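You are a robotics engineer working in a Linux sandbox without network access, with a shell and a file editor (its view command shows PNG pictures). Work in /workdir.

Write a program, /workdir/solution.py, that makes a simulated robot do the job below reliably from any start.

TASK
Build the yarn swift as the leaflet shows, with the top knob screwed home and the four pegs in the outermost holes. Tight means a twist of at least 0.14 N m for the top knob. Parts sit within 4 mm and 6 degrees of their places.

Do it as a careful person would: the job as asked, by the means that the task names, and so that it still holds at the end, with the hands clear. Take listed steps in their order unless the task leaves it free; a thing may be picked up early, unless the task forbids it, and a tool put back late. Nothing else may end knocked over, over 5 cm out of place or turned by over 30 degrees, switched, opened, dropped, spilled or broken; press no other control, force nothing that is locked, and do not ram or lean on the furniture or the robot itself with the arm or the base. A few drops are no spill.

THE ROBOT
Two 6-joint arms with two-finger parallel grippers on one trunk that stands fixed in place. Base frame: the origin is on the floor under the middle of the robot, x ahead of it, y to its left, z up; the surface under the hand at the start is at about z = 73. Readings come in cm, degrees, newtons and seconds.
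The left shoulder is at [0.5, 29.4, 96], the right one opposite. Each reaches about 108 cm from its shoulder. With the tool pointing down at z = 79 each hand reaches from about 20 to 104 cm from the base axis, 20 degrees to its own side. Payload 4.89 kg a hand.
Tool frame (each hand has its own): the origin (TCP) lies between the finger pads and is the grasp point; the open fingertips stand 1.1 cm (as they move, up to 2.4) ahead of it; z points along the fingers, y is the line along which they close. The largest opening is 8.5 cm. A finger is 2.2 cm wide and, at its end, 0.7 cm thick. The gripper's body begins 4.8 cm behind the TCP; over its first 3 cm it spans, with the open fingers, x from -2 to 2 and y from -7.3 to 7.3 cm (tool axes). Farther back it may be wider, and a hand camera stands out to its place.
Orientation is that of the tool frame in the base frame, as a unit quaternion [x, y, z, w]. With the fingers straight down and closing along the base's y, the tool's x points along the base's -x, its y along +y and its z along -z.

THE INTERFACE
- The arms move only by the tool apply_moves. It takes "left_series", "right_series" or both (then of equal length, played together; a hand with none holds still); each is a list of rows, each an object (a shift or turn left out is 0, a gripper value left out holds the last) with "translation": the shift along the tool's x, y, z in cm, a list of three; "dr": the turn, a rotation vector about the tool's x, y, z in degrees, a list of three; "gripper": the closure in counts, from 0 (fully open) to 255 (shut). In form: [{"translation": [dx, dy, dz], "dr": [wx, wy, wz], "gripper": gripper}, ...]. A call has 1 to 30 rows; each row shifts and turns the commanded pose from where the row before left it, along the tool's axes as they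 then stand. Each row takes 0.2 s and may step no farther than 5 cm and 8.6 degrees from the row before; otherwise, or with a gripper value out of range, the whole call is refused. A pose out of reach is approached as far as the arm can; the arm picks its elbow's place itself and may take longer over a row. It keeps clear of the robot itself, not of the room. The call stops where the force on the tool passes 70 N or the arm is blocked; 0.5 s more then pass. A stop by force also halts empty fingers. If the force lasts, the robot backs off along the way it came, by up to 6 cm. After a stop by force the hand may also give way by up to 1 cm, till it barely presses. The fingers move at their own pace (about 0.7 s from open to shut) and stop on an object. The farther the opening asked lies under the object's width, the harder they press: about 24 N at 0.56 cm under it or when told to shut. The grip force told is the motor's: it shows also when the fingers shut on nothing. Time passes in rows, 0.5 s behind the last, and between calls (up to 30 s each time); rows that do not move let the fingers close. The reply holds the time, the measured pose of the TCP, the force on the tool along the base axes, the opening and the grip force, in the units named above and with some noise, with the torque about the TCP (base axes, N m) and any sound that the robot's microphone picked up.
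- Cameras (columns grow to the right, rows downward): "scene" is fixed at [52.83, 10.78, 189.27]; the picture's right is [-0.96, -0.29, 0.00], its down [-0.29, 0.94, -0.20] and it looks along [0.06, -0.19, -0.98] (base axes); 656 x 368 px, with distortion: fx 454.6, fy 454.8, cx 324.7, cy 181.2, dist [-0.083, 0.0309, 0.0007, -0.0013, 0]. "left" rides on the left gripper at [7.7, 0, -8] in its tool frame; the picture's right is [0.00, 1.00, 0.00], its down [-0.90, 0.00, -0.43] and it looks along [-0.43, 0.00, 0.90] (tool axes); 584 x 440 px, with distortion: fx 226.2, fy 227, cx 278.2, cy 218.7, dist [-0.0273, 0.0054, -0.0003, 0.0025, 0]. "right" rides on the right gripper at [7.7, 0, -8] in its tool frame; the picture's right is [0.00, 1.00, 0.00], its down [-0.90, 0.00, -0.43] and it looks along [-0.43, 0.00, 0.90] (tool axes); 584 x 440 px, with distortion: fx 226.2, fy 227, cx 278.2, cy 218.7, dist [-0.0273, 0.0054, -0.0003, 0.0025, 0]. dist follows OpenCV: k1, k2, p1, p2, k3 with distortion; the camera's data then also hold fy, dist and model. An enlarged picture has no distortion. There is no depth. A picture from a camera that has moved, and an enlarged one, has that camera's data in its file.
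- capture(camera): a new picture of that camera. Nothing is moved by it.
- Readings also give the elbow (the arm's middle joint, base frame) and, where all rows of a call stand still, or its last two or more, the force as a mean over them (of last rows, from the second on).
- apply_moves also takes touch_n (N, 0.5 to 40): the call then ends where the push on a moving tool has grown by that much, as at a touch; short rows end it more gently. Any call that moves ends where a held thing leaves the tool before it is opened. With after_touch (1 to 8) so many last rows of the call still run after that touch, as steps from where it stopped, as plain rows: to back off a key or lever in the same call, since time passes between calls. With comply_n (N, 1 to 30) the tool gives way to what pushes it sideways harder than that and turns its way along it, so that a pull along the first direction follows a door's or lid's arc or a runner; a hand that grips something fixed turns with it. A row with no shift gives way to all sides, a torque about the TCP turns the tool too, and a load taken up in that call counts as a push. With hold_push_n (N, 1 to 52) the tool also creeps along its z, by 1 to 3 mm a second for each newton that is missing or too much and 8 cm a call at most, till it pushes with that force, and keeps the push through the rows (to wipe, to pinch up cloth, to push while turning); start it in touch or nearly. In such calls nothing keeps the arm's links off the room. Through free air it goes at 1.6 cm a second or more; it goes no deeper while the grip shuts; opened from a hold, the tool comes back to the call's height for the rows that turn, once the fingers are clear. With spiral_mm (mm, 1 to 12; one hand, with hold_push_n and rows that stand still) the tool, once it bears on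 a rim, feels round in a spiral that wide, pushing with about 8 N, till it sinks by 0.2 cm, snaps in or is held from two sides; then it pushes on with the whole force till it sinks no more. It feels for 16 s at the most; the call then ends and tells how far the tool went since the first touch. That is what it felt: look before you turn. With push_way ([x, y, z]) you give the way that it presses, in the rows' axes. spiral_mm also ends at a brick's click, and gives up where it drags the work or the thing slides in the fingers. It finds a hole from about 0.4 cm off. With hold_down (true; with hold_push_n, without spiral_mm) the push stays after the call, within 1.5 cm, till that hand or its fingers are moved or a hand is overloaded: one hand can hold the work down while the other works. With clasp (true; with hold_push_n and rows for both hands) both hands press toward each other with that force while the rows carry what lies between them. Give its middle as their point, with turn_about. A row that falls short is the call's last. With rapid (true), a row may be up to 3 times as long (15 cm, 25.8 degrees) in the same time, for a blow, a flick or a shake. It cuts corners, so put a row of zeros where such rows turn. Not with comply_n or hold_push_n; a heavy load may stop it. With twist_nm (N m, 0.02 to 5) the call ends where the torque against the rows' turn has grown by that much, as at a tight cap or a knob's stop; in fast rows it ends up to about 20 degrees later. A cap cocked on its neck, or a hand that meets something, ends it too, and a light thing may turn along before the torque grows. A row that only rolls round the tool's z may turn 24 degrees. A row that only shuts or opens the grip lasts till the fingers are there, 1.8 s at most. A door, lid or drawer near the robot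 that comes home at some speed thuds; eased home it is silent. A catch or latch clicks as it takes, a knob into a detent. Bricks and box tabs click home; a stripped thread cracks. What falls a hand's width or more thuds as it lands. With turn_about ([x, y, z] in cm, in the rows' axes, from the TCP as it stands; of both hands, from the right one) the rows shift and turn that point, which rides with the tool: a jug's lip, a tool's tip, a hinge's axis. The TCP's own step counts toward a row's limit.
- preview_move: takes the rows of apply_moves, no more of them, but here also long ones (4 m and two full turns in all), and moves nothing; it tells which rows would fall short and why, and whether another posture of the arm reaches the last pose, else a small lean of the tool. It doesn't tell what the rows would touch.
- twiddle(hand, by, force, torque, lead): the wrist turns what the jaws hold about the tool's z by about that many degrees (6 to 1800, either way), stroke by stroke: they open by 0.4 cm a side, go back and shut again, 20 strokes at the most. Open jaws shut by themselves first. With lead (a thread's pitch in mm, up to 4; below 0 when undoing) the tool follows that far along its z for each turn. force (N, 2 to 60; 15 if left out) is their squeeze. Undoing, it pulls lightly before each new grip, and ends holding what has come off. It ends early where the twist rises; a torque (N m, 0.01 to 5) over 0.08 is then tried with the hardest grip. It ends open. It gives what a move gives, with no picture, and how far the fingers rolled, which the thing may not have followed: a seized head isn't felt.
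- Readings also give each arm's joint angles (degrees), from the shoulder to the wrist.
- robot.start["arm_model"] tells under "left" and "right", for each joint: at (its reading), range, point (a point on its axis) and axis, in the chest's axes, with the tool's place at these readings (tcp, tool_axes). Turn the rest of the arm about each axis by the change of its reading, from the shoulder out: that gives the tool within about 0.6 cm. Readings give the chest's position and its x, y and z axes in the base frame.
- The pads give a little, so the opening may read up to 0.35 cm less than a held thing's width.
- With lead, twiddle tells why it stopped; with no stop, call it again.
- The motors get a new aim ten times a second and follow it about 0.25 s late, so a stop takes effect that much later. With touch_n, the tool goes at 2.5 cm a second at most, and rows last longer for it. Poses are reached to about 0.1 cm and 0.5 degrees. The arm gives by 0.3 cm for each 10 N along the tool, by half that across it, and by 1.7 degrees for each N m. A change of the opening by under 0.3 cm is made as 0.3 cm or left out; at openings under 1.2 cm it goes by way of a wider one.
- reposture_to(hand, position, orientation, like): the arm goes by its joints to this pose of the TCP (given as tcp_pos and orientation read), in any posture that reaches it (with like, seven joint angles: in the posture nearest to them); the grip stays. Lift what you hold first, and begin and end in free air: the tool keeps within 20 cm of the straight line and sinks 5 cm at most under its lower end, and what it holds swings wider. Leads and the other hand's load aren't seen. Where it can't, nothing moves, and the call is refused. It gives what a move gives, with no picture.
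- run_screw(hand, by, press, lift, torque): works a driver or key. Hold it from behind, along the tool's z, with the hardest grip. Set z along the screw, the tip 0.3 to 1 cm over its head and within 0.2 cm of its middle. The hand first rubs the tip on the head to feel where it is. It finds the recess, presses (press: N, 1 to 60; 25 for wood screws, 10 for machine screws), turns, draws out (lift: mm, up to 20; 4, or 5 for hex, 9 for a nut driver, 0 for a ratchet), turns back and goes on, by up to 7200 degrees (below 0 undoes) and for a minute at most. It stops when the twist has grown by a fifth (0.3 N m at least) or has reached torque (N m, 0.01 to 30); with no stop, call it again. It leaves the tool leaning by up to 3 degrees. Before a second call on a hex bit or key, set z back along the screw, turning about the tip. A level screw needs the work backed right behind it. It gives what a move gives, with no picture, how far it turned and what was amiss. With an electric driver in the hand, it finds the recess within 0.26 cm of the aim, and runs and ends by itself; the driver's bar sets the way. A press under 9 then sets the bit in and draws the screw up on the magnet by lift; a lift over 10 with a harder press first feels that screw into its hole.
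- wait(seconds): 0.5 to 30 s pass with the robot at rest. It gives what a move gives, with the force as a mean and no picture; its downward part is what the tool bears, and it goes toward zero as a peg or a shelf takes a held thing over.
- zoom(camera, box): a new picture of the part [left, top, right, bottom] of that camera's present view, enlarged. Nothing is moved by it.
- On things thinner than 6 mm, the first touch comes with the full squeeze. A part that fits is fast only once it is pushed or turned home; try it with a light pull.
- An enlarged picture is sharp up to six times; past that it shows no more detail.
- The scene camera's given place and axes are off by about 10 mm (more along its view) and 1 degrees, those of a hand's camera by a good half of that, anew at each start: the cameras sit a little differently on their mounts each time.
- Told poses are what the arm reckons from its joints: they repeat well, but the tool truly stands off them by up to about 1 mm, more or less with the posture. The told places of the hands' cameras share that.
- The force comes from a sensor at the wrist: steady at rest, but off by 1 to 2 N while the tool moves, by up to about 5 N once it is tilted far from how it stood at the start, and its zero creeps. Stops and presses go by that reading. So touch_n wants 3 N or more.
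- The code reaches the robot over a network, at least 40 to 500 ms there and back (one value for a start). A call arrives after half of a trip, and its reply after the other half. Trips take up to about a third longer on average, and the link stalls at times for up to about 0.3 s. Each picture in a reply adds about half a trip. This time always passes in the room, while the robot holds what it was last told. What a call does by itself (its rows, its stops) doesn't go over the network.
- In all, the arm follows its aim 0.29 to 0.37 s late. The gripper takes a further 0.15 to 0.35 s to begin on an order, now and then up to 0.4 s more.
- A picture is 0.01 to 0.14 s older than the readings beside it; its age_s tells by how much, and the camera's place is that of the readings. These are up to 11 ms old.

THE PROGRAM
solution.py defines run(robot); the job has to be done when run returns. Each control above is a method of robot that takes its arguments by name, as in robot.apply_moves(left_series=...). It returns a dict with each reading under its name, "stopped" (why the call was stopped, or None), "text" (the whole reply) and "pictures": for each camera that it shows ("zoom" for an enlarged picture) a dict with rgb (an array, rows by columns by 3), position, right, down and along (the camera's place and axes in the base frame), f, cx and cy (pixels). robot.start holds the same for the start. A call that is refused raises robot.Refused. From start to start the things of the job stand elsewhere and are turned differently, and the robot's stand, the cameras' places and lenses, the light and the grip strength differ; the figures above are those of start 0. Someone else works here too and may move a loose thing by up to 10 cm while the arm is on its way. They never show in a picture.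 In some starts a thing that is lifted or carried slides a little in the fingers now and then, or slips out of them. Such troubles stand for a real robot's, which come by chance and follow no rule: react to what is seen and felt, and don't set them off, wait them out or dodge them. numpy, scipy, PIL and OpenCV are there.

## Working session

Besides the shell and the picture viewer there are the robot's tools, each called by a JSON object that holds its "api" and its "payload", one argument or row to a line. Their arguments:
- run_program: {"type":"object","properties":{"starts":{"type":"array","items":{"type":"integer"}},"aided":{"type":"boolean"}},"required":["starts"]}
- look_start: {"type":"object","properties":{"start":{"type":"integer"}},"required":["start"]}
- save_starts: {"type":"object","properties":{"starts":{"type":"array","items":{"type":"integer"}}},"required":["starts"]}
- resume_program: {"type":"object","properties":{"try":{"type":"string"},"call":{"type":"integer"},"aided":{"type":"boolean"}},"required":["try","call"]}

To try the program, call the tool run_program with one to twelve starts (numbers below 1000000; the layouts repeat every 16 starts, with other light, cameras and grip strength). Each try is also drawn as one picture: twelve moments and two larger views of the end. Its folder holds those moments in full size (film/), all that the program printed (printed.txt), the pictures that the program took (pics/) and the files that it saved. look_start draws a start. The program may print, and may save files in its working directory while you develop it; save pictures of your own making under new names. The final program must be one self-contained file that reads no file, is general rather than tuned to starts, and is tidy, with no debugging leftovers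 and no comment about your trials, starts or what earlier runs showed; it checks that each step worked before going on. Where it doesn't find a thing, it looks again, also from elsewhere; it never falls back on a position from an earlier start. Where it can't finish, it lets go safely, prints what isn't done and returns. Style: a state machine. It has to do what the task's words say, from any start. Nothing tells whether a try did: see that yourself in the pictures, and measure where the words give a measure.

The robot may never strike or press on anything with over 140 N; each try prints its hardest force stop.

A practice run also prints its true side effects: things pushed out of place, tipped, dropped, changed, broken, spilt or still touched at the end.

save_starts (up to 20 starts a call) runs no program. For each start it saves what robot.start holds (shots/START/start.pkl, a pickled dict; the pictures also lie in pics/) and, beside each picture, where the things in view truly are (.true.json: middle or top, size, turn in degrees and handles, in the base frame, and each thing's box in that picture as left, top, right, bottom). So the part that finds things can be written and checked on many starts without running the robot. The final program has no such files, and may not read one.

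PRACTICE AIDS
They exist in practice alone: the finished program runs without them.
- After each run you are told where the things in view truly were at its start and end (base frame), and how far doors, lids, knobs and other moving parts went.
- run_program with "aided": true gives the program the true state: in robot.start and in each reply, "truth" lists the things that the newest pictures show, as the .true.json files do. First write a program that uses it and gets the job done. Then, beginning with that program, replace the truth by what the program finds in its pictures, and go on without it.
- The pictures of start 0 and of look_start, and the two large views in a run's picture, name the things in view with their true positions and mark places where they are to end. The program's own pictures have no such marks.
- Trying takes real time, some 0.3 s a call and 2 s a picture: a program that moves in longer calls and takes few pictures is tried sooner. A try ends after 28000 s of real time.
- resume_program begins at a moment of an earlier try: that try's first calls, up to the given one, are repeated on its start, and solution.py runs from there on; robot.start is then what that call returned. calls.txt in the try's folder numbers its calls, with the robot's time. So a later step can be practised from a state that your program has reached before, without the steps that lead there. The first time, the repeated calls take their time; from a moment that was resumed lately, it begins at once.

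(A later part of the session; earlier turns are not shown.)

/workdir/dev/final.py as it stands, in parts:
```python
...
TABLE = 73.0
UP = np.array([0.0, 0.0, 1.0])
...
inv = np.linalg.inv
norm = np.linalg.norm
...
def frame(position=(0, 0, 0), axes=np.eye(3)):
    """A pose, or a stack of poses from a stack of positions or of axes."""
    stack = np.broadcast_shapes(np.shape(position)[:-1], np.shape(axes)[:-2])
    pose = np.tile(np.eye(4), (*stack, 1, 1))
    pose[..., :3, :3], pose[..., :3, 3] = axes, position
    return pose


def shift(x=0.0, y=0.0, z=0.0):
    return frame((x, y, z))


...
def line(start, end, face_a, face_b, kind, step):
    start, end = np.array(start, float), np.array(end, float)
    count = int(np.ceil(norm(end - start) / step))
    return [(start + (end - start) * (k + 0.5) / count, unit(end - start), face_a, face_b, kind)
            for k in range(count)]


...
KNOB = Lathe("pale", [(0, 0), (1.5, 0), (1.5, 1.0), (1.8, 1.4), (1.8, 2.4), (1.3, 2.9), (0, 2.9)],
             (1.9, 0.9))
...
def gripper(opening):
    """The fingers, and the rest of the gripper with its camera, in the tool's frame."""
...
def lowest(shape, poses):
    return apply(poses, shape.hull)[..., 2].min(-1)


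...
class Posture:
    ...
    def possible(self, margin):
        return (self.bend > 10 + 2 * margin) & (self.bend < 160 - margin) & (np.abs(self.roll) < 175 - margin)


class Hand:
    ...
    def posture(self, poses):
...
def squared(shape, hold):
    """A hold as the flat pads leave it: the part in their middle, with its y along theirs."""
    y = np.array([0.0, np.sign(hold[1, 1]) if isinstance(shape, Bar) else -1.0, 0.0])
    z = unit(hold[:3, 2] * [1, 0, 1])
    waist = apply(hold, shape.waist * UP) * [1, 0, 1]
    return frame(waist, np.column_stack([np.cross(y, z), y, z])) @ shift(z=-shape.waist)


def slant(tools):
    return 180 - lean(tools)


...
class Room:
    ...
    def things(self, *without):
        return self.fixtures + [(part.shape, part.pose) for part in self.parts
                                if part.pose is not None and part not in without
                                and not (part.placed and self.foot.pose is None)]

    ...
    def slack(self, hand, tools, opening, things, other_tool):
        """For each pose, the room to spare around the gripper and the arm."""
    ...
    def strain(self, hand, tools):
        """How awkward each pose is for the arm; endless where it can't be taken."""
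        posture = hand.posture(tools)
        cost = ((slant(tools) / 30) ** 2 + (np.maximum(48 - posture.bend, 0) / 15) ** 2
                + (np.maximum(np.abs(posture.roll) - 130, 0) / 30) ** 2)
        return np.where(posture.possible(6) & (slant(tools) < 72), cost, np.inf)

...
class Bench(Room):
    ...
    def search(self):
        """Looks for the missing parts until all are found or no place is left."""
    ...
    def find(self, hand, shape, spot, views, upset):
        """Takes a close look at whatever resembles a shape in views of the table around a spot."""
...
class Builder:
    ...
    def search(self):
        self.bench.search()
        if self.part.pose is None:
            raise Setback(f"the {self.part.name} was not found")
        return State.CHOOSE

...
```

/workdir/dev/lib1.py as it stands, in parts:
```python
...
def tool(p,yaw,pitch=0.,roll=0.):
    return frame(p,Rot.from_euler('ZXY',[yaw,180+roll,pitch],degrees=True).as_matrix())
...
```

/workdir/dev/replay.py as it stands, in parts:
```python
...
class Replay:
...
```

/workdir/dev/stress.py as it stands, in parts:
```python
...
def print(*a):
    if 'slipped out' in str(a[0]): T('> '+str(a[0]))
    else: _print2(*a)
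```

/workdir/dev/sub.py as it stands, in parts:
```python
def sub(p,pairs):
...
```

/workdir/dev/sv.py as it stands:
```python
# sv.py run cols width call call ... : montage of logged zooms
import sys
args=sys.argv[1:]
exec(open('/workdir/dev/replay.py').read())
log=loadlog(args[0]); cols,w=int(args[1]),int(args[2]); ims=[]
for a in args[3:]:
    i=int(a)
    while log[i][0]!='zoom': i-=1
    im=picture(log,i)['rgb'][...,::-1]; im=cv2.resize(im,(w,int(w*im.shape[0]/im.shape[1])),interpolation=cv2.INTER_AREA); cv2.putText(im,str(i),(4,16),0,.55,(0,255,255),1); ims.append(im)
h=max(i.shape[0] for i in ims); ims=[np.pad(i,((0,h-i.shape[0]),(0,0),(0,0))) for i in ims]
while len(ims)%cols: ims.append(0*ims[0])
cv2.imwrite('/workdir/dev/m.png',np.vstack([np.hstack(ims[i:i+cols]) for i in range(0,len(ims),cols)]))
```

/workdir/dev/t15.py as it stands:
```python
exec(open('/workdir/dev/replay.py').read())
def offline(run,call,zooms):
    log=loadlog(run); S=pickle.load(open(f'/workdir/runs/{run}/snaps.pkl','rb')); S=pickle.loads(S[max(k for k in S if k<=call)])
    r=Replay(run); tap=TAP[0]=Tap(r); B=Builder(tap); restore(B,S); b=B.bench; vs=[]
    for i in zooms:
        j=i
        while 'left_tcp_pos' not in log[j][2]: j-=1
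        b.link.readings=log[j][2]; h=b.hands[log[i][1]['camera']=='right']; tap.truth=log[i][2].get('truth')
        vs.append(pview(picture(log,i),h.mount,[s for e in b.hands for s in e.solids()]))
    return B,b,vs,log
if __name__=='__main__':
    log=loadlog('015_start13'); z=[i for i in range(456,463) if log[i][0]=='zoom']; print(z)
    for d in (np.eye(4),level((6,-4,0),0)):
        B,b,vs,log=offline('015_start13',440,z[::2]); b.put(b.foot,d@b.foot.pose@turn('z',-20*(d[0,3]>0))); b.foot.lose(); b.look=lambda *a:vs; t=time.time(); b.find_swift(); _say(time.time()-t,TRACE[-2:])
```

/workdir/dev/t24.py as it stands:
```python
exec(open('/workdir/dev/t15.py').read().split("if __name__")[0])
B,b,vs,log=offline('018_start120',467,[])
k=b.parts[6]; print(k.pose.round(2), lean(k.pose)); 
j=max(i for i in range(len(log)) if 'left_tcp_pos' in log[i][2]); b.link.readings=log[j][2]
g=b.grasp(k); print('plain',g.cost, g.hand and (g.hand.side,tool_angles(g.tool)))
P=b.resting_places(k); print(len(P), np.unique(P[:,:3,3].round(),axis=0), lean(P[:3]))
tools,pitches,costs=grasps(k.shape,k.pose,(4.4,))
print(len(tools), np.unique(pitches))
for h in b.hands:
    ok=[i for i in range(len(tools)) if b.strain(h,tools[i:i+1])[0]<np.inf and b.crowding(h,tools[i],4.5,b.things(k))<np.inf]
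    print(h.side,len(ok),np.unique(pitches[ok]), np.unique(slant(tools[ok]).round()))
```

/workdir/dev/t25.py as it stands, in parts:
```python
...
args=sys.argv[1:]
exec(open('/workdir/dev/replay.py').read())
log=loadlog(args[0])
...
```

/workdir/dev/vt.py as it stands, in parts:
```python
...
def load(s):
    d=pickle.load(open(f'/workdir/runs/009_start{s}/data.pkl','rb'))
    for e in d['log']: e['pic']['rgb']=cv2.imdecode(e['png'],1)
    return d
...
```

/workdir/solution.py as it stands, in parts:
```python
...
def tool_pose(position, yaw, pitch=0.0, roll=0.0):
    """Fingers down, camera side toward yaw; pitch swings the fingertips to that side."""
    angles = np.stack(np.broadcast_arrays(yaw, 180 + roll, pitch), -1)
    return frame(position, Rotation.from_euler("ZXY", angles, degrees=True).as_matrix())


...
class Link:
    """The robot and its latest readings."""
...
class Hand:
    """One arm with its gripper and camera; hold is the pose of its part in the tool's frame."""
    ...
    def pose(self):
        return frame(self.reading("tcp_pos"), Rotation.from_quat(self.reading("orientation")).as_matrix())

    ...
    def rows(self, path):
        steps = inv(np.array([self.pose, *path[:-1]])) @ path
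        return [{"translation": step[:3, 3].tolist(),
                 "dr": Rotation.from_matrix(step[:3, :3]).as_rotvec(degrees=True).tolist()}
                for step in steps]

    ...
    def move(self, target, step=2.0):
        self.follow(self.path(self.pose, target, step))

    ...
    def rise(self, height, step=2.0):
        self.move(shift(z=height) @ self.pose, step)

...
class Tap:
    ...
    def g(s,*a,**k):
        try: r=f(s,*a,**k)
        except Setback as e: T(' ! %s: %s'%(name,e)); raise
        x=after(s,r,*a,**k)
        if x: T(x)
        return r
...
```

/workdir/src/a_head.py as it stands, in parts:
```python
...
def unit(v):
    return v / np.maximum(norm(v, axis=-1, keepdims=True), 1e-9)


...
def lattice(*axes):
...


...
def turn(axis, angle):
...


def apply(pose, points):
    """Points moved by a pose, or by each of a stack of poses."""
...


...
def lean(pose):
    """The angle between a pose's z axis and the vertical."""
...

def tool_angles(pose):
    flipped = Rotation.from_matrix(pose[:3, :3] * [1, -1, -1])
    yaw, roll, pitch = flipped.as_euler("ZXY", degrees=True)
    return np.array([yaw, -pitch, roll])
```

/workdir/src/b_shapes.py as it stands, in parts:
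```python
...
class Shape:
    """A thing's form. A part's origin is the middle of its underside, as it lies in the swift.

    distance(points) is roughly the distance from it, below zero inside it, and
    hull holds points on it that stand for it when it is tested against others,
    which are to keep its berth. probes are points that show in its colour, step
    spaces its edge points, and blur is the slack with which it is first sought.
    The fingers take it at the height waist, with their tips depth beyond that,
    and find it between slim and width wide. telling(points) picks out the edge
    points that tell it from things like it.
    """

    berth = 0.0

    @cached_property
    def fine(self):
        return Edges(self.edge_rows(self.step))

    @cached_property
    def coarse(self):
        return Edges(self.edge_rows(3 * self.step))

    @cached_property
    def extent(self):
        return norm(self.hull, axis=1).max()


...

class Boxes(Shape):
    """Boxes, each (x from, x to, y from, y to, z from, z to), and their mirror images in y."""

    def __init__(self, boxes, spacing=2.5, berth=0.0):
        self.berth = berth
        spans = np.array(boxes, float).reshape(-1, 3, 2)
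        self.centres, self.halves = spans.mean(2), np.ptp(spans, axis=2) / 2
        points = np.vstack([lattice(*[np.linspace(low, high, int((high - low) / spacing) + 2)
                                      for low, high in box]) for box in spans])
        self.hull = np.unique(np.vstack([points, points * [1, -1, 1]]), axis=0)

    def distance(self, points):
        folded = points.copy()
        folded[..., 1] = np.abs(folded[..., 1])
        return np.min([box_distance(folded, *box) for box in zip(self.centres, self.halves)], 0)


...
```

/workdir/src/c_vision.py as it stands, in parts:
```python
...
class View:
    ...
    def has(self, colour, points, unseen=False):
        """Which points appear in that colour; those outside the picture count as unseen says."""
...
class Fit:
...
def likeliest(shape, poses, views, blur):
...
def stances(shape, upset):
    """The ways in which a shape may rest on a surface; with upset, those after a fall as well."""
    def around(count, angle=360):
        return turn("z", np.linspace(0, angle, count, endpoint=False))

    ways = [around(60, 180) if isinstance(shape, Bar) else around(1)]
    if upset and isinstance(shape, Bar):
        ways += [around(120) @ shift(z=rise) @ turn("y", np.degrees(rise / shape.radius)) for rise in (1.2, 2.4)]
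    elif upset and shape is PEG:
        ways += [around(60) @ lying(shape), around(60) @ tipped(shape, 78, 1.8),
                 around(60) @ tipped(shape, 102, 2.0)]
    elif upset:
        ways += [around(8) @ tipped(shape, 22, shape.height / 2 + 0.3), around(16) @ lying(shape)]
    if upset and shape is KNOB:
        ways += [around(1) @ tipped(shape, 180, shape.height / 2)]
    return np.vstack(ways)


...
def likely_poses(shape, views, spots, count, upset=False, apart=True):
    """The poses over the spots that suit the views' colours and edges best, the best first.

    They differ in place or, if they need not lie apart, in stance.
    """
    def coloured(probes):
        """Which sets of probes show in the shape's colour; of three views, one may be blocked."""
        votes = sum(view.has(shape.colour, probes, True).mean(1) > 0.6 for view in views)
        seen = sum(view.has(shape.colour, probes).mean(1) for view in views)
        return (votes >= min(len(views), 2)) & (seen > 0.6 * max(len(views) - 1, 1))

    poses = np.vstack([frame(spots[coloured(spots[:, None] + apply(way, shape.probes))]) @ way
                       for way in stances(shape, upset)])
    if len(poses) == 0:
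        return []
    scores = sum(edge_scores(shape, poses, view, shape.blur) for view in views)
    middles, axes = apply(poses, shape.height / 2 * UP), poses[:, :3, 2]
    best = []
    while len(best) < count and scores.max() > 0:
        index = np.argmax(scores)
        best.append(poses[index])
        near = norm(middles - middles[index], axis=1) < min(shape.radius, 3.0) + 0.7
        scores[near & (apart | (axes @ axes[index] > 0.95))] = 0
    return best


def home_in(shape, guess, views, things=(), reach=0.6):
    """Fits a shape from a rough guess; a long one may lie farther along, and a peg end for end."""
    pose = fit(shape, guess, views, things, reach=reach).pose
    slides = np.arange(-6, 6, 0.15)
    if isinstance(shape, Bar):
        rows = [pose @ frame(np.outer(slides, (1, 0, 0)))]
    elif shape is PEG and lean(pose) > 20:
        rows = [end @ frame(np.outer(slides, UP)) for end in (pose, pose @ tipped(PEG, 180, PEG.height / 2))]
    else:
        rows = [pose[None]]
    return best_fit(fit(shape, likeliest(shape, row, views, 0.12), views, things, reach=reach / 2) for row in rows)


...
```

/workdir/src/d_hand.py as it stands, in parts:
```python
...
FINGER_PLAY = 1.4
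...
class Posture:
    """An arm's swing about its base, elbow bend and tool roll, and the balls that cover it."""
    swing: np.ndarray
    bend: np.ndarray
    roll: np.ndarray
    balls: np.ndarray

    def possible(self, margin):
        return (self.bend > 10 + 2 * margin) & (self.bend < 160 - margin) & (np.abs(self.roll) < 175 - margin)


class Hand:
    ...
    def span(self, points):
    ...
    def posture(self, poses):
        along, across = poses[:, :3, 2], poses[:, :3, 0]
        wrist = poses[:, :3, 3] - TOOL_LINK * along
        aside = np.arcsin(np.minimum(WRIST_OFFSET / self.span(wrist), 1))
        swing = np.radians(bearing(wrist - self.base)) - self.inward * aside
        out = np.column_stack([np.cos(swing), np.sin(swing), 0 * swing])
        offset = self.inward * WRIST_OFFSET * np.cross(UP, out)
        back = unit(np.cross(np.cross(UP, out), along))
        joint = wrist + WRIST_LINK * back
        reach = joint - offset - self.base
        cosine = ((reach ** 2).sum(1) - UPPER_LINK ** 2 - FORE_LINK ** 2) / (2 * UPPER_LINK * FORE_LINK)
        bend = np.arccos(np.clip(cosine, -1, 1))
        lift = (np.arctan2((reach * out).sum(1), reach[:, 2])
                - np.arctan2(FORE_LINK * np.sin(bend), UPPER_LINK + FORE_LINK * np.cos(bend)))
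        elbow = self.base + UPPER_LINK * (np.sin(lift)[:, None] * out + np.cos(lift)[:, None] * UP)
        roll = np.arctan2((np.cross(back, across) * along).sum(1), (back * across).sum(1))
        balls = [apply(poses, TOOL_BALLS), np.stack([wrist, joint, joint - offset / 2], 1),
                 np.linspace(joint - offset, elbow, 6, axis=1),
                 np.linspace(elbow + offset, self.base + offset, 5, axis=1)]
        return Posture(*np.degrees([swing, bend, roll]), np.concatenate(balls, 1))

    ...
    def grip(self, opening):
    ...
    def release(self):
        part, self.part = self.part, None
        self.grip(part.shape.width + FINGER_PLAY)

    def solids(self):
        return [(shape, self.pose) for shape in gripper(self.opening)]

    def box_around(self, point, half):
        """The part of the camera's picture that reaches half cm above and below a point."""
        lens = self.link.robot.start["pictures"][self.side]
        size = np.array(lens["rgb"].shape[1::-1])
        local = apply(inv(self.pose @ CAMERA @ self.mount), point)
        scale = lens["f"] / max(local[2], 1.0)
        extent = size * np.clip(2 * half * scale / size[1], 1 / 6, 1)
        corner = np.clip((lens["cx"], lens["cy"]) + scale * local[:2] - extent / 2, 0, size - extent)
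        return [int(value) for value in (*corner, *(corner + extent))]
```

```bash
cd /workdir && grep -H "> .*slipped" runs/01[5-7]_*/trace.txt | sed -E 's/runs\///; s/\/trace.txt://; s/  */ /g' | cut -c1-110; python dev/sv.py 018_start127 3 480 382 385 && cp dev/m.png dev/m1.png && python dev/sv.py 018_start124 3 480 836 838 840 && cp dev/m.png dev/m2.png && python dev/sv.py 018_start117 3 480 219 225 227 && python - <<'E'
import cv2,numpy as np
ims=[cv2.imread(f'/workdir/dev/{n}.png') for n in ('m1','m2','m')]
cv2.imwrite('/workdir/dev/m.png',np.vstack(ims))
E
```

```text
017_start101 447 1004 > Setback in place: the peg in the lower arm slipped out of the fingers.
017_start103 453 1006 > Setback in place: the peg in the lower arm slipped out of the fingers.
017_start106 347 789 > Setback in pick: the lower arm slipped out of the fingers.
017_start108 205 417 > Setback in place: the spacer slipped out of the fingers.
017_start98 725 1354 > Setback in place: the peg in the upper arm slipped out of the fingers.
017_start99 145 307 > Setback in pick: the cross foot slipped out of the fingers.
```

View /workdir/dev/m.png

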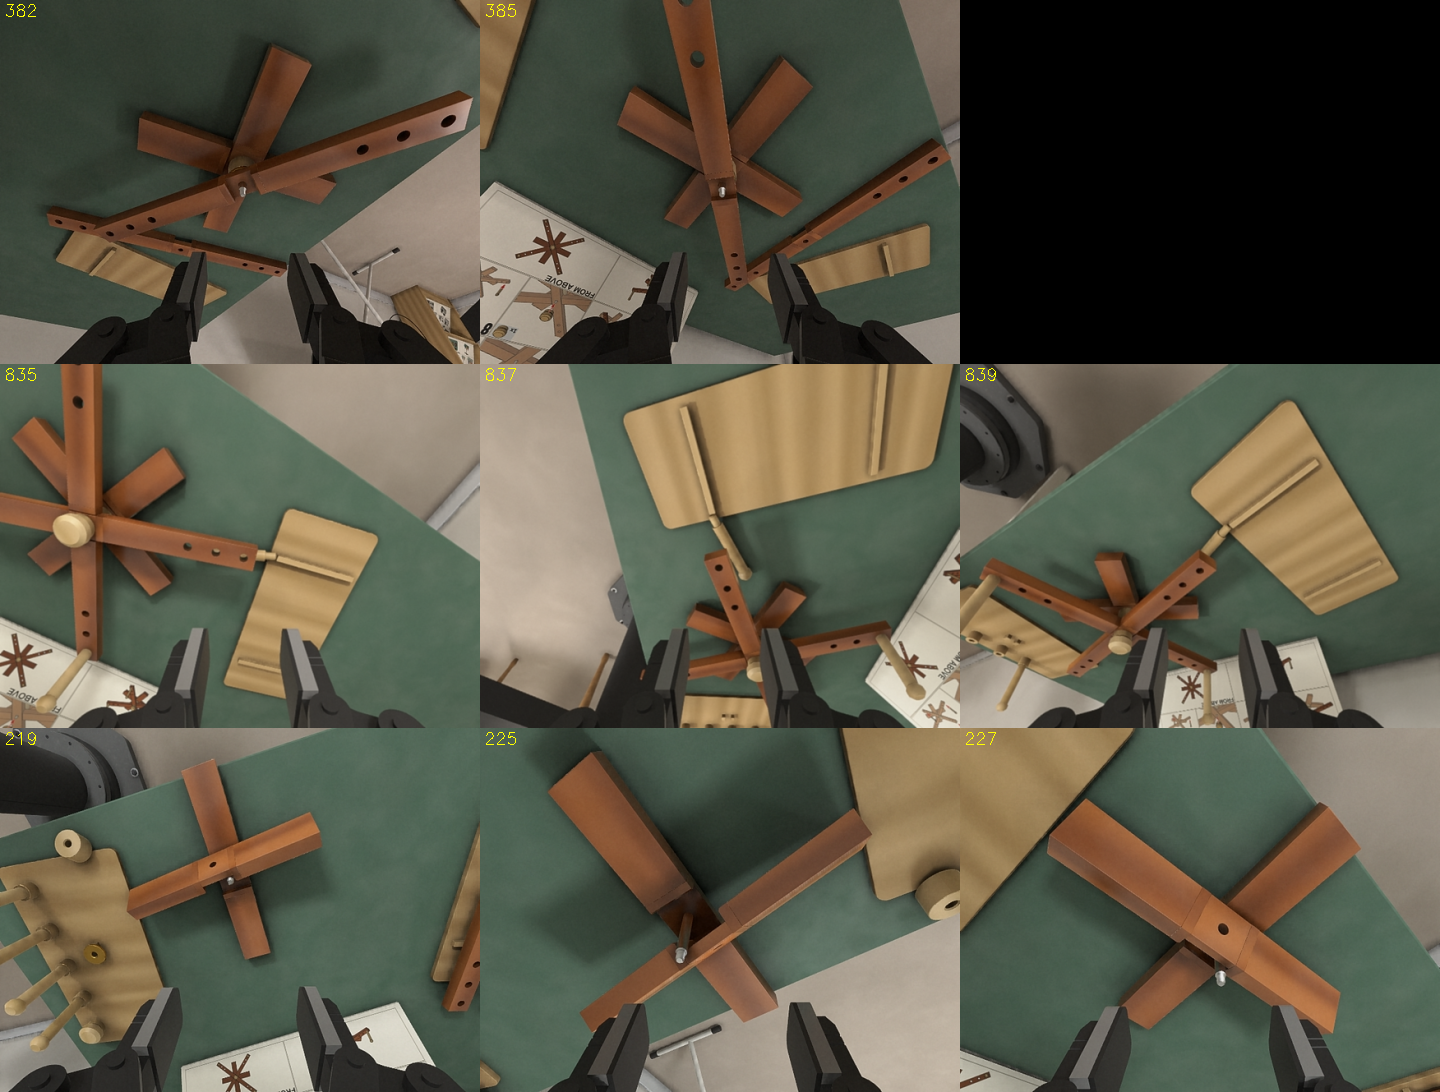

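```bash
cd /workdir && awk '$1>=380 && $1<=398' runs/018_start126/trace.txt | sed -E 's/  */ /g; s/stopped in row.*/STOP/' | cut -c1-125; grep -h -B3 "PLACE upper arm -> CHECK" runs/01[78]_*/trace.txt | grep apply | sed -E 's/  */ /g; s/stopped in row.*/STOP/' | awk '{printf "%s %s%s; ", $5,$8,($NF=="STOP"?"S":"")}'; cat >> dev/t24.py <<'E'
h=b.hands[1]
for i in ok:
    if abs(pitches[i])>62: continue
    hold=squared(KNOB,inv(tools[i])@k.pose); T_=P@inv(hold); st=b.strain(h,T_)
    print(pitches[i],slant(T_[0]).round(1),np.isfinite(st).sum())
    for j in np.argsort(st)[:4]:
        t=shift(z=.7)@T_[j]; ts=frame(np.outer((0,1.5,3.5,6,9),UP))@t; f,body=gripper(5.0); Ps=h.posture(ts)
        print('  st %.1f body-table %.2f link-table %.1f slack %.2f poss %s'%(st[j],(lowest(body,ts)-TABLE-1.7).min(),Ps.balls[:,4:,2].min()-TABLE-10,b.slack(h,ts,5.0,b.things(k),b.hands[0].rest).min(),Ps.possible(9).all()))
E
python dev/t24.py | tail -12
```

```text
 381 778 hold upper q0.74 at [70.47 -0.94 84.56] y88 l0.1 E[0.07 -0.04 0.06] tl180 dy0.1 in [4.19 -0.07 3.26]
 381 778 refit lower q0.72 at [70.43 -1.02 78.70] y-2 l0.3 E[-0.07 -0.02 -0.00] tl0 dy0.9
 383 778 hold upper q0.74 at [70.47 -0.94 84.55] y88 l0.0 E[0.07 -0.04 0.05] tl180 dy0.1 in [4.19 -0.07 3.26]
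 383 778 refit lower q0.73 at [70.42 -1.03 78.70] y-2 l0.4 E[-0.08 -0.03 -0.00] tl0 dy0.9
 386 781 hold upper q0.79 at [70.42 -1.03 82.14] y88 l0.1 E[0.12 -0.03 0.04] tl180 dy0.1 in [4.17 -0.09 3.30]
 386 781 refit lower q0.74 at [70.53 -1.03 78.69] y-2 l0.2 E[0.03 -0.03 -0.01] tl0 dy0.9
 389 783 hold upper q0.77 at [70.50 -1.00 82.22] y88 l0.2 E[0.10 0.00 0.02] tl180 dy0.6 in [4.20 -0.11 3.28]
 389 783 refit lower q0.74 at [70.60 -1.04 78.70] y-2 l0.2 E[0.10 -0.04 -0.00] tl0 dy0.9
 392 785 hold upper q0.77 at [70.64 -1.06 82.21] y88 l0.4 E[0.04 -0.06 0.01] tl180 dy0.1 in [4.21 -0.06 3.27]
 392 785 refit lower q0.73 at [70.47 -1.04 78.69] y-2 l0.3 E[-0.03 -0.04 -0.01] tl0 dy0.9
 394 790 apply l z81.28 F[0.4, -0.5, 0.4] w2.99 STOP
 395 792 apply l z80.73 F[0.6, -0.6, -0.6] w2.99 STOP
 396 794 apply l z80.67 F[2.8, -0.4, 8.2] w2.99 
 396 794 DROP upper arm at [70.44 -1.10 78.24]
 398 800 ! place: the upper arm slipped out of the fingers
 398 800 > Setback in place: the upper arm slipped out of the fingers.
 398 800 RECOVER upper arm -> CHOOSE
z80.28 2.0]; z81.63 0.4]S; z81.55 -1.5]S; z80.91 9.3]; z80.27 0.4]S; z80.49 1.8]; z80.47 2.1]; z81.45 -0.2]S; z80.58 2.5]; z80.30 0.1]; z80.14 3.0]; z80.15 0.0]S; z80.12 1.2]S; z80.39 2.0]; z80.41 1.1]S; z80.32 1.1]S; z80.20 0.8]S; z80.45 2.0]; z80.52 0.2]S; z80.53 -0.9]S; z80.21 0.7]S; z83.10 -0.3]S; z82.62 -1.3]S; z80.56 5.0];  [ 48.  -6.  73.]
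 [ 52. -14.  73.]
 [ 52. -10.  73.]
 [ 56. -14.  73.]] [0. 0. 0.]
88 [-130. -120. -110. -100.  -90.  -80.  -70.  -60.  -50.  -40.  -30.  -20.   20.   30.   40.   50.   60.   70.   80.   90.  100.  110.  120.  130.]
left 0 [] []
right 8 [-90. -80. -70. -60.  80.  90. 100.] [21. 29. 30. 32. 33.]
-60.0 60.0 60
  st 4.0 body-table -2.80 link-table -3.2 slack -3.15 poss True
  st 4.0 body-table -2.80 link-table -2.1 slack -2.99 poss True
  st 4.0 body-table -2.80 link-table 3.5 slack -2.80 poss True
  st 4.0 body-table -2.80 link-table 5.5 slack -2.80 poss True
```

```bash
cd /workdir && cat src/[a-d]_*.py > solution.py && cat >> solution.py <<'E'

import pickle
def run(robot):
    link=Link(robot); out=[]; g=np.random.default_rng(0)
    for side in ('left','right'):
        h=Hand(link,side); h.rise(max(h.rest[2,3]-h.pose[2,3],0)); h.move(h.rest,4.0)
    for side in ('left','right'):
        h=Hand(link,side); n=0
        while n<260:
            a=g.uniform(-100,110); r=g.uniform(14,48)
            p=h.base+(r*np.cos(np.radians(a)),-h.inward*r*np.sin(np.radians(a)),0); p[2]=g.uniform(76,112)
            if p[0]<12: continue
            t=tool_pose(p,g.uniform(0,360),g.choice([0,0,g.uniform(-45,45)]))
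            path=h.path(h.pose,t,6.0)
            if len(path)>30 or not h.posture(path).possible(0).all(): continue
            n+=1
            try: r=robot.preview_move(**{side+'_series':h.rows(path)})
            except robot.Refused as e: print(e); continue
            out.append((side,path,r['text']))
            if n<4: print(r['text'][:300])
    pickle.dump(out,open('probe.pkl','wb'))
E
```

```text
(no output)
```

{"api": "run_program", "payload": {
  "starts": [13],
  "aided": true
}}

```text
start 13: the program ran to its end; ended at 71 s after 524 calls; force stops 0; side effects: none; picture: runs/019_start13/film.png
truly, at the start (base frame, cm): swift foot middle [49.0, 50.9, 76.8], turned -141.0 degrees; cross foot middle [45.5, 15.1, 74.9], turned -5.0 degrees; spacer middle [28.1, 10.5, 74.6], turned 83.0 degrees; brass washer middle [43.1, 10.0, 74.9], turned -95.0 degrees; swift arm middle [52.4, 74.5, 75.5], turned 5.0 degrees; swift arm middle [51.9, 81.1, 75.5], turned 5.0 degrees; yarn peg middle [32.1, 5.4, 79.7], turned -95.0 degrees; yarn peg middle [38.1, 4.9, 79.7], turned -95.0 degrees; yarn peg middle [44.1, 4.3, 79.7], turned -95.0 degrees; yarn peg middle [50.1, 3.8, 79.7], turned -95.0 degrees; top knob middle [60.8, -1.3, 74.9], turned 171.0 degrees; parts board middle [45.0, 9.3, 74.3], turned -95.0 degrees; parts board middle [52.2, 77.8, 73.8], turned -85.0 degrees; leaflet middle [79.7, 33.4, 86.3], turned -101.0 degrees
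truly, at the end (base frame, cm): swift foot middle [49.0, 50.9, 76.8], turned -141.0 degrees; cross foot middle [45.5, 15.1, 74.9], turned -5.0 degrees; spacer middle [28.1, 10.5, 74.6], turned 83.0 degrees; brass washer middle [43.1, 10.0, 74.9], turned -95.0 degrees; swift arm middle [52.4, 74.5, 75.5], turned 5.0 degrees; swift arm middle [51.9, 81.1, 75.5], turned 5.0 degrees; yarn peg middle [32.1, 5.4, 79.7], turned -95.0 degrees; yarn peg middle [38.1, 4.9, 79.7], turned -95.0 degrees; yarn peg middle [44.1, 4.3, 79.7], turned -95.0 degrees; yarn peg middle [50.1, 3.8, 79.7], turned -95.0 degrees; top knob middle [60.8, -1.3, 74.9], turned 171.0 degrees; parts board middle [52.2, 77.8, 73.8], turned -85.0 degrees
every row is in reach
every row is in reach
every row is in reach
every row is in reach
every row is in reach
every row is in reach
```

```bash
cd /workdir && cat > dev/t26.py <<'E'
exec(open('/workdir/dev/replay.py').read())
import re,collections
out=pickle.load(open('/workdir/runs/019_start13/probe.pkl','rb'))
r=Replay('018_start125'); link=Link(r); H={s:Hand(link,s) for s in('left','right')}
print(collections.Counter(re.sub(r'[-\d.]+','#',t)[:110] for _,_,t in out).most_common(8))
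good=[];bad=[]
for s,path,t in out:
    h=H[s]; m=re.search(r'rows? (\d+)',t); P=h.posture(path); k=int(m[1])-1 if m else len(path)
    B=P.balls*[1,-h.inward,1]
    for i in range(min(k+1,len(path))): (bad if i==k else good).append((B[i],P.swing[i]*-h.inward,P.bend[i],t,s))
print(len(good),len(bad))
for b,sw,be,t,s in bad[:28]: print(s[0],'sw %.0f bend %.0f'%(sw,be),'tcp',b[0].round(),'wr',b[4].round(),'j',b[5].round(),'elb',b[12].round(),b[13].round(),re.search(r'\((.*?);',t)[1][8:50] if '(' in t else t[:60])
pickle.dump((good,bad),open('/workdir/dev/probe2.pkl','wb'))
E
python dev/t26.py
```

```text
[('every row is in reach', 443), ("right hand would fall short: row #, #, #, #, # (row #: the arm would meet the robot's body; short by # cm and ", 7), ("right hand would fall short: row #, #, # (row #: the arm would meet the robot's body; short by # cm and # degr", 6), ("right hand would fall short: row #, #, #, #, #, # (row #: the arm would meet the robot's body; short by # cm a", 6), ("left hand would fall short: row #, #, # (row #: the arm would meet the robot's body; short by # cm and # degre", 5), ("left hand would fall short: row # (row #: the arm would meet the robot's body; short by # cm and # degrees; no", 5), ("left hand would fall short: row #, #, #, #, #, #, #, #, # (row #: the arm would meet the robot's body; short b", 5), ("left hand would fall short: row #, #, #, #, # (row #: the arm would meet the robot's body; short by # cm and #", 5)]
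6666 77
l sw 82 bend 145 tcp [30. 48. 96.] wr [ 22.  59. 114.] j [ 21.  50. 119.] elb [  2.  14. 127.] [ 15.  12. 127.] the arm would meet the robot's body
l sw 80 bend 136 tcp [ 21.  50. 104.] wr [ 21.  50. 127.] j [ 19.  40. 127.] elb [ -0.   5. 117.] [ 13.   3. 117.] the arm would meet the robot's body
l sw 86 bend 131 tcp [ 23.  50. 103.] wr [ 21.  60. 124.] j [ 20.  52. 128.] elb [  4.  13. 127.] [ 17.  12. 127.] the arm would meet the robot's body
l sw -56 bend 140 tcp [22. 15. 78.] wr [15.  4. 97.] j [ 10.  12. 100.] elb [ 14.  31. 136.] [  2.  23. 136.] the arm would meet the robot's body
l sw 86 bend 155 tcp [20. 56. 90.] wr [ 20.  56. 114.] j [ 20.  46. 114.] elb [  4.   9. 122.] [ 17.   8. 122.] he arm would meet the robot's body
l sw 46 bend 135 tcp [ 27.  46. 105.] wr [ 26.  44. 128.] j [ 19.  36. 127.] elb [-17.  17. 122.] [ -8.   8. 122.] the arm would meet the robot's body
l sw 51 bend 130 tcp [ 25.  44. 107.] wr [ 25.  44. 130.] j [ 19.  36. 130.] elb [-16.  15. 121.] [ -5.   7. 121.] he arm would meet the robot's body
l sw 53 bend 137 tcp [ 26.  46. 102.] wr [ 26.  46. 125.] j [ 20.  38. 125.] elb [-15.  15. 121.] [ -4.   7. 121.] he arm would meet the robot's body
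l sw 54 bend 138 tcp [ 27.  43. 102.] wr [ 25.  45. 126.] j [ 19.  37. 125.] elb [-15.  13. 119.] [ -4.   5. 119.] he arm would meet the robot's body
l sw 53 bend 125 tcp [ 25.  45. 111.] wr [ 25.  45. 134.] j [ 19.  37. 134.] elb [-15.  15. 122.] [ -4.   7. 122.] he arm would meet the robot's body
l sw 55 bend 131 tcp [ 25.  45. 107.] wr [ 25.  45. 130.] j [ 19.  37. 130.] elb [-14.  14. 121.] [ -3.   6. 121.] the arm would meet the robot's body
l sw 57 bend 146 tcp [25. 47. 96.] wr [ 25.  47. 120.] j [ 20.  38. 120.] elb [-13.  13. 120.] [ -2.   6. 120.] he arm would meet the robot's body
l sw 28 bend 135 tcp [ 25.  30. 102.] wr [ 29.  39. 122.] j [ 21.  35. 126.] elb [-20.  28. 127.] [-13.  16. 127.] the arm would meet the robot's body
l sw 48 bend 133 tcp [ 26.  44. 105.] wr [ 26.  44. 128.] j [ 19.  37. 128.] elb [-16.  17. 122.] [ -6.   8. 122.] he arm would meet the robot's body
l sw 35 bend 149 tcp [26. 40. 94.] wr [ 26.  40. 118.] j [ 18.  34. 118.] elb [-21.  23. 122.] [-13.  12. 122.] the arm would meet the robot's body
l sw 31 bend 145 tcp [25. 38. 97.] wr [ 25.  38. 120.] j [ 17.  33. 120.] elb [-24.  24. 121.] [-17.  13. 121.] he arm would meet the robot's body
l sw 56 bend 138 tcp [ 28.  45. 104.] wr [ 23.  44. 127.] j [ 18.  36. 125.] elb [-14.  11. 117.] [ -3.   4. 117.] he arm would meet the robot's body
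l sw 40 bend 140 tcp [ 25.  41. 101.] wr [ 25.  41. 124.] j [ 17.  34. 124.] elb [-21.  19. 119.] [-12.   9. 119.] he arm would meet the robot's body
l sw 53 bend 137 tcp [ 26.  46. 102.] wr [ 26.  46. 125.] j [ 20.  38. 125.] elb [-15.  15. 122.] [ -4.   7. 122.] he arm would meet the robot's body
l sw 51 bend 139 tcp [ 25.  44. 101.] wr [ 25.  44. 124.] j [ 19.  37. 124.] elb [-16.  15. 120.] [ -6.   6. 120.] he arm would meet the robot's body
l sw 57 bend 149 tcp [25. 46. 95.] wr [ 25.  46. 118.] j [ 19.  38. 118.] elb [-14.  12. 120.] [ -2.   5. 120.] the arm would meet the robot's body
l sw 67 bend 130 tcp [ 29.  49. 109.] wr [ 23.  49. 132.] j [ 19.  39. 130.] elb [ -8.  10. 120.] [  5.   5. 120.] he arm would meet the robot's body
l sw 60 bend 137 tcp [ 31.  46. 106.] wr [ 23.  45. 128.] j [ 18.  37. 126.] elb [-12.  10. 117.] [ -1.   4. 117.] he arm would meet the robot's body
l sw 52 bend 149 tcp [24. 43. 95.] wr [ 24.  43. 118.] j [ 18.  35. 118.] elb [-17.  13. 116.] [ -7.   4. 116.] he arm would meet the robot's body
l sw 53 bend 143 tcp [25. 45. 99.] wr [ 25.  45. 122.] j [ 19.  37. 122.] elb [-15.  14. 119.] [ -5.   5. 119.] he arm would meet the robot's body
l sw 113 bend 134 tcp [ 17.  51. 104.] wr [ 17.  51. 128.] j [ 20.  42. 128.] elb [ 22.   5. 110.] [ 34.  10. 110.] he arm would meet the robot's body
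l sw 44 bend 148 tcp [26. 42. 95.] wr [ 26.  42. 119.] j [ 18.  35. 119.] elb [-19.  18. 120.] [-10.   8. 120.] he arm would meet the robot's body
l sw 42 bend 136 tcp [ 26.  42. 103.] wr [ 26.  42. 126.] j [ 19.  35. 126.] elb [-19.  19. 122.] [-10.   9. 122.] the arm would meet the robot's body
```

```bash
cd /workdir && cat > dev/t27.py <<'E'
import pickle,numpy as np
good,bad=pickle.load(open('/workdir/dev/probe2.pkl','rb'))
G=np.array([g[0] for g in good]); Bd=np.array([g[0] for g in bad])
import matplotlib; matplotlib.use('Agg'); import matplotlib.pyplot as p
f,a=p.subplots(1,2,figsize=(12,5.5))
a[0].plot(G[:,13,0],G[:,13,1],'.',ms=2); a[0].plot(Bd[:,13,0],Bd[:,13,1],'rx'); a[0].set_title('elbow inner'); a[0].grid()
a[1].plot(G[:,5,0],G[:,5,1],'.',ms=2); a[1].plot(Bd[:,5,0],Bd[:,5,1],'rx'); a[1].set_title('wrist joint'); a[1].grid()
p.savefig('/workdir/dev/m.png',dpi=80)
E
python dev/t27.py 2>&1 | tail -2 || true; python - <<'E'
import pickle,numpy as np,cv2
good,bad=pickle.load(open('/workdir/dev/probe2.pkl','rb'))
G=np.array([g[0] for g in good]); Bd=np.array([g[0] for g in bad])
im=np.full((500,1000,3),255,np.uint8)
for k,(i,ox) in enumerate(((13,200),(5,550))):
    f=lambda p:(int(ox+6*p[0]),int(440-6*p[1]))
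    for x in range(-30,51,10): cv2.line(im,f((x,-8)),f((x,70)),(220,220,220) if x else (0,0,0))
    for y in range(0,71,10): cv2.line(im,f((-30,y)),f((45,y)),(220,220,220) if y else (0,0,0))
    for p in G[:,i]: cv2.circle(im,f(p),1,(200,120,0),-1)
    for p in Bd[:,i]: cv2.circle(im,f(p),3,(0,0,255),1)
cv2.imwrite('/workdir/dev/m.png',im)
E
```

```text
    ^^^^^^^^^^^^^^^^^
ModuleNotFoundError: No module named 'matplotlib'
```

View /workdir/dev/m.png

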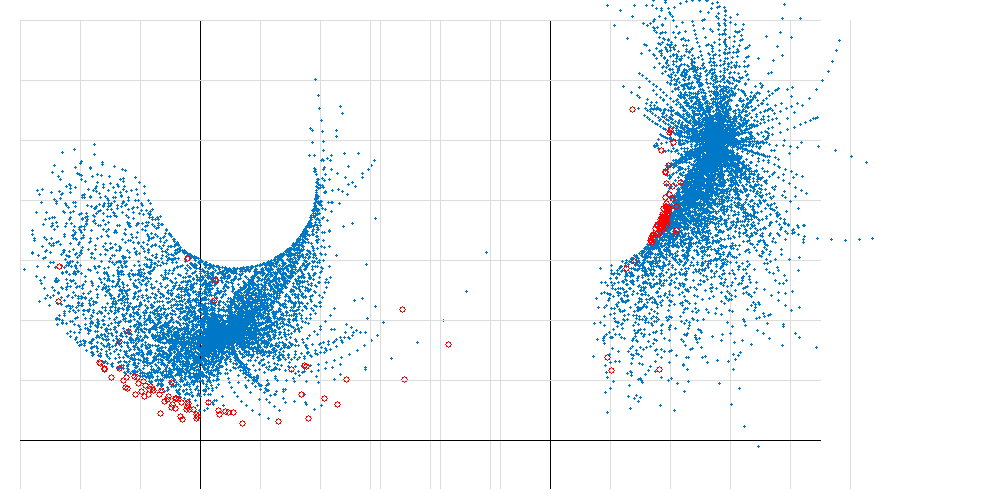

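```bash
cd /workdir && python - <<'E'
import pickle,numpy as np,re
good,bad=pickle.load(open('/workdir/dev/probe2.pkl','rb'))
G=np.array([g[0] for g in good]); Bd=np.array([g[0] for g in bad])
sp=lambda B,i:np.linalg.norm(B[:,i,:2]-(6,42),axis=1)
for i in (4,5):
    print(i,np.sort(sp(Bd,i)).round(1)[::4], [(t,(sp(G,i)<t).mean().round(3),(sp(Bd,i)>=t).sum()) for t in (15,16,17,18,21,22)])
for b,sw,be,t,s in bad:
    if np.linalg.norm(b[5,:2]-(6,42))>17: print(s[0],'sw %.0f bend %.0f'%(sw,be),'tcp',b[0].round(),'wr',b[4].round(),'j',b[5].round(),b[13].round(),t[t.find('('):][8:50])
E
```

```text
4 [13.5 17.1 17.5 17.7 18.3 18.5 18.9 19.  19.3 19.5 19.6 19.9 20.  20.1
 20.2 20.3 20.9 22.  23.6 41.9] [(15, np.float64(0.0), np.int64(75)), (16, np.float64(0.0), np.int64(75)), (17, np.float64(0.001), np.int64(74)), (18, np.float64(0.001), np.int64(63)), (21, np.float64(0.022), np.int64(11)), (22, np.float64(0.044), np.int64(9))]
5 [13.4 13.4 13.5 13.6 13.7 13.7 13.8 13.9 14.  14.1 14.1 14.2 14.3 14.3
 14.4 14.5 14.7 15.9 16.7 32.7] [(15, np.float64(0.03), np.int64(12)), (16, np.float64(0.072), np.int64(8)), (17, np.float64(0.121), np.int64(3)), (18, np.float64(0.177), np.int64(3)), (21, np.float64(0.375), np.int64(3)), (22, np.float64(0.458), np.int64(3))]
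l sw -56 bend 140 tcp [22. 15. 78.] wr [15.  4. 97.] j [ 10.  12. 100.] [  2.  23. 136.]  the arm would meet the robot's body; shor
l sw -44 bend 135 tcp [19.  3. 81.] wr [ 25.   5. 104.] j [ 18.  12. 105.] [  3.  27. 138.]  the arm would meet the robot's body; shor
r sw -55 bend 142 tcp [15.  6. 81.] wr [ 15.   6. 104.] j [ 10.  14. 105.] [ -2.  30. 138.]  the arm would meet the robot's body; shor
```

```bash
cd /workdir && cp -r src dev/src_018 && cat dev/sub.py && cat > /tmp/e1.py <<'E'
import sys; sys.path.insert(0,'dev')
from sub import sub
sub('src/a_head.py',[
('''def tool_angles(pose):''','''def above(tool, height):
    """A tool pose drawn up in the plane of its pads, or one for each of several heights."""
    closing = tool[:3, 1]
    return frame(np.multiply.outer(height, unit(UP - closing[2] * closing))) @ tool


def tool_angles(pose):'''),
])
sub('src/b_shapes.py',[
('''    berth = 0.0

    @cached_property
    def fine''','''    berth, quarters, roll = 0.0, 0, np.eye(4)

    @cached_property
    def upright(self):
        return self

    @cached_property
    def fine'''),
('''class Boxes(Shape):''','''class Rolled(Bar):
    """A bar that has been rolled about its length by quarter turns, reckoned as it then lies."""

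    def __init__(self, upright, quarters):
        sides = (upright.height, upright.width) if quarters % 2 else (upright.width, upright.height)
        super().__init__((upright.length, *sides), upright.notch)
        self.upright, self.quarters = upright, quarters
        self.roll = shift(z=self.height / 2) @ turn("x", 90 * quarters) @ shift(z=-upright.height / 2)

    def edge_rows(self, step):
        return [(apply(self.roll, point), *(np.array(vectors) @ self.roll[:3, :3].T), kind)
                for point, *vectors, kind in self.upright.edge_rows(step)]

    def distance(self, points):
        return self.upright.distance(apply(inv(self.roll), points))


@lru_cache
def rolled(bar, quarters):
    return Rolled(bar, quarters) if quarters else bar


def as_it_lies(shape, pose):
    """The form and pose of a thing; a bar is reckoned from the side that is uppermost."""
    forms = [rolled(shape, quarters) for quarters in range(4 if isinstance(shape, Bar) else 1)]
    return min(((form, pose @ inv(form.roll)) for form in forms), key=lambda each: lean(each[1]))


class Boxes(Shape):'''),
])
sub('src/c_vision.py',[
('''        ways += [around(120) @ shift(z=rise) @ turn("y", np.degrees(rise / shape.radius)) for rise in (1.2, 2.4)]
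''','''        ways += [around(120) @ shift(z=rise) @ turn("y", np.degrees(rise / shape.radius))
                 for rise in (1.2, 2.4)]
        ways += [around(120) @ shift(z=rise) @ rolled(shape, 1).roll for rise in (0, 1.6)]
'''),
(('''    def coloured(probes):''','''    if len(poses) == 0:
        return []'''),'''    def coloured(probes):
        """Which sets of probes show in the shape's colour, unless an arm of the swift covers them."""
        colours = {shape.colour, "red"} if upset else {shape.colour}
        votes = sum(np.any([view.has(colour, probes, True) for colour in colours], 0).mean(1) > 0.6
                    for view in views)
        seen = sum(view.has(shape.colour, probes).mean(1) for view in views)
        return (votes >= min(len(views), 2)) & (seen > 0.6 * max(len(views) - 1, 1))

    def candidates(way):
        """Poses in one stance; along a long thing that has fallen, few are needed."""
        some = spots
        if upset and shape.extent > 5:
            along = way[:3, 0 if isinstance(shape, Bar) else 2] * [1, 1, 0]
            some = spots[(spots @ along) % (6.4 * shape.blur) < 1.6 * shape.blur]
        return frame(some[coloured(some[:, None] + apply(way, shape.probes))]) @ way

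    poses = np.vstack([candidates(way) for way in stances(shape, upset)])
'''),
('''def home_in(shape,''','''def likely_rolls(bar, pose, views):
    """For each eighth of a turn about its length, the likeliest pose of a bar close to a pose."""
    middle = shift(z=bar.height / 2)
    y, z, roll = lattice(*[np.arange(-2.4, 2.5, 0.4)] * 2, (-15, 0, 15)).T
    poses = pose @ middle @ frame(np.column_stack([0 * y, y, z])) @ turn("x", roll)
    return [likeliest(bar, poses @ turn("x", angle) @ inv(middle), views, 0.3)
            for angle in range(0, 360, 45)]


def home_in(shape,'''),
('''    slides = np.arange(-6, 6, 0.15)
''','''    slides = np.arange(-1, 1, 0.15 / shape.extent) * shape.extent * 0.6
'''),
])
sub('src/d_hand.py',[
('''    """An arm's swing about its base, elbow bend and tool roll, and the balls that cover it."""
    swing: np.ndarray
    bend: np.ndarray
    roll: np.ndarray
''','''    """An arm's swing about its base, elbow bend and tool roll, and the balls that cover it.

    reach is the distance of its wrist from the axis of its base.
    """
    swing: np.ndarray
    bend: np.ndarray
    roll: np.ndarray
    reach: np.ndarray
'''),
('''        return (self.bend > 10 + 2 * margin) & (self.bend < 160 - margin) & (np.abs(self.roll) < 175 - margin)
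''','''        return ((self.bend > 10 + 2 * margin) & (self.bend < 160 - margin)
                & (np.abs(self.roll) < 175 - margin) & (self.reach > 15.5 + margin / 4))
'''),
('''np.degrees([swing, bend, roll]), np.concatenate''','''np.degrees([swing, bend, roll]), self.span(joint), np.concatenate'''),
('''        self.grip(part.shape.width + FINGER_PLAY)
''','''        self.grip(part.shape.width + FINGER_PLAY)

    def let_go(self):
        self.release()
        self.move(above(self.pose, 4.0), 1.0)

    def close_on(self, shape):
        """Shuts the fingers and tells whether they hold the shape; if not, they open again."""
        opening = self.opening
        self.grip(0)
        if shape.slim - 0.5 < self.opening < shape.width + 0.3:
            return True
        self.grip(opening)
        return False
'''),
])
E
python /tmp/e1.py && sed -n '/^def likely_poses/,/^def likely_rolls/p' src/c_vision.py | sed -n 20,34p
```

```text
def sub(p,pairs):
    s=open(p).read()
    for a,b in pairs:
        if isinstance(a,tuple):
            i=s.index(a[0]); j=s.index(a[1],i); s=s[:i]+b+s[j:]; continue
        assert s.count(a)==1,(p,a,s.count(a))
        s=s.replace(a,b)
    open(p,'w').write(s)
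        return frame(some[coloured(some[:, None] + apply(way, shape.probes))]) @ way

    poses = np.vstack([candidates(way) for way in stances(shape, upset)])
    if len(poses) == 0:
        return []
    scores = sum(edge_scores(shape, poses, view, shape.blur) for view in views)
    middles, axes = apply(poses, shape.height / 2 * UP), poses[:, :3, 2]
    best = []
    while len(best) < count and scores.max() > 0:
        index = np.argmax(scores)
        best.append(poses[index])
        near = norm(middles - middles[index], axis=1) < min(shape.radius, 3.0) + 0.7
        scores[near & (apart | (axes @ axes[index] > 0.95))] = 0
    return best
```

```bash
cd /workdir && diff -rq src dev/src_018; grep -n "class Rolled\|def above\|def close_on\|def likely_rolls\|slides = " src/*.py
```

```text
Files src/a_head.py and dev/src_018/a_head.py differ
Files src/b_shapes.py and dev/src_018/b_shapes.py differ
Files src/c_vision.py and dev/src_018/c_vision.py differ
Files src/d_hand.py and dev/src_018/d_hand.py differ
src/a_head.py:104:def above(tool, height):
src/b_shapes.py:179:class Rolled(Bar):
src/c_vision.py:298:def likely_rolls(bar, pose, views):
src/c_vision.py:310:    slides = np.arange(-1, 1, 0.15 / shape.extent) * shape.extent * 0.6
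src/d_hand.py:167:    def close_on(self, shape):
```

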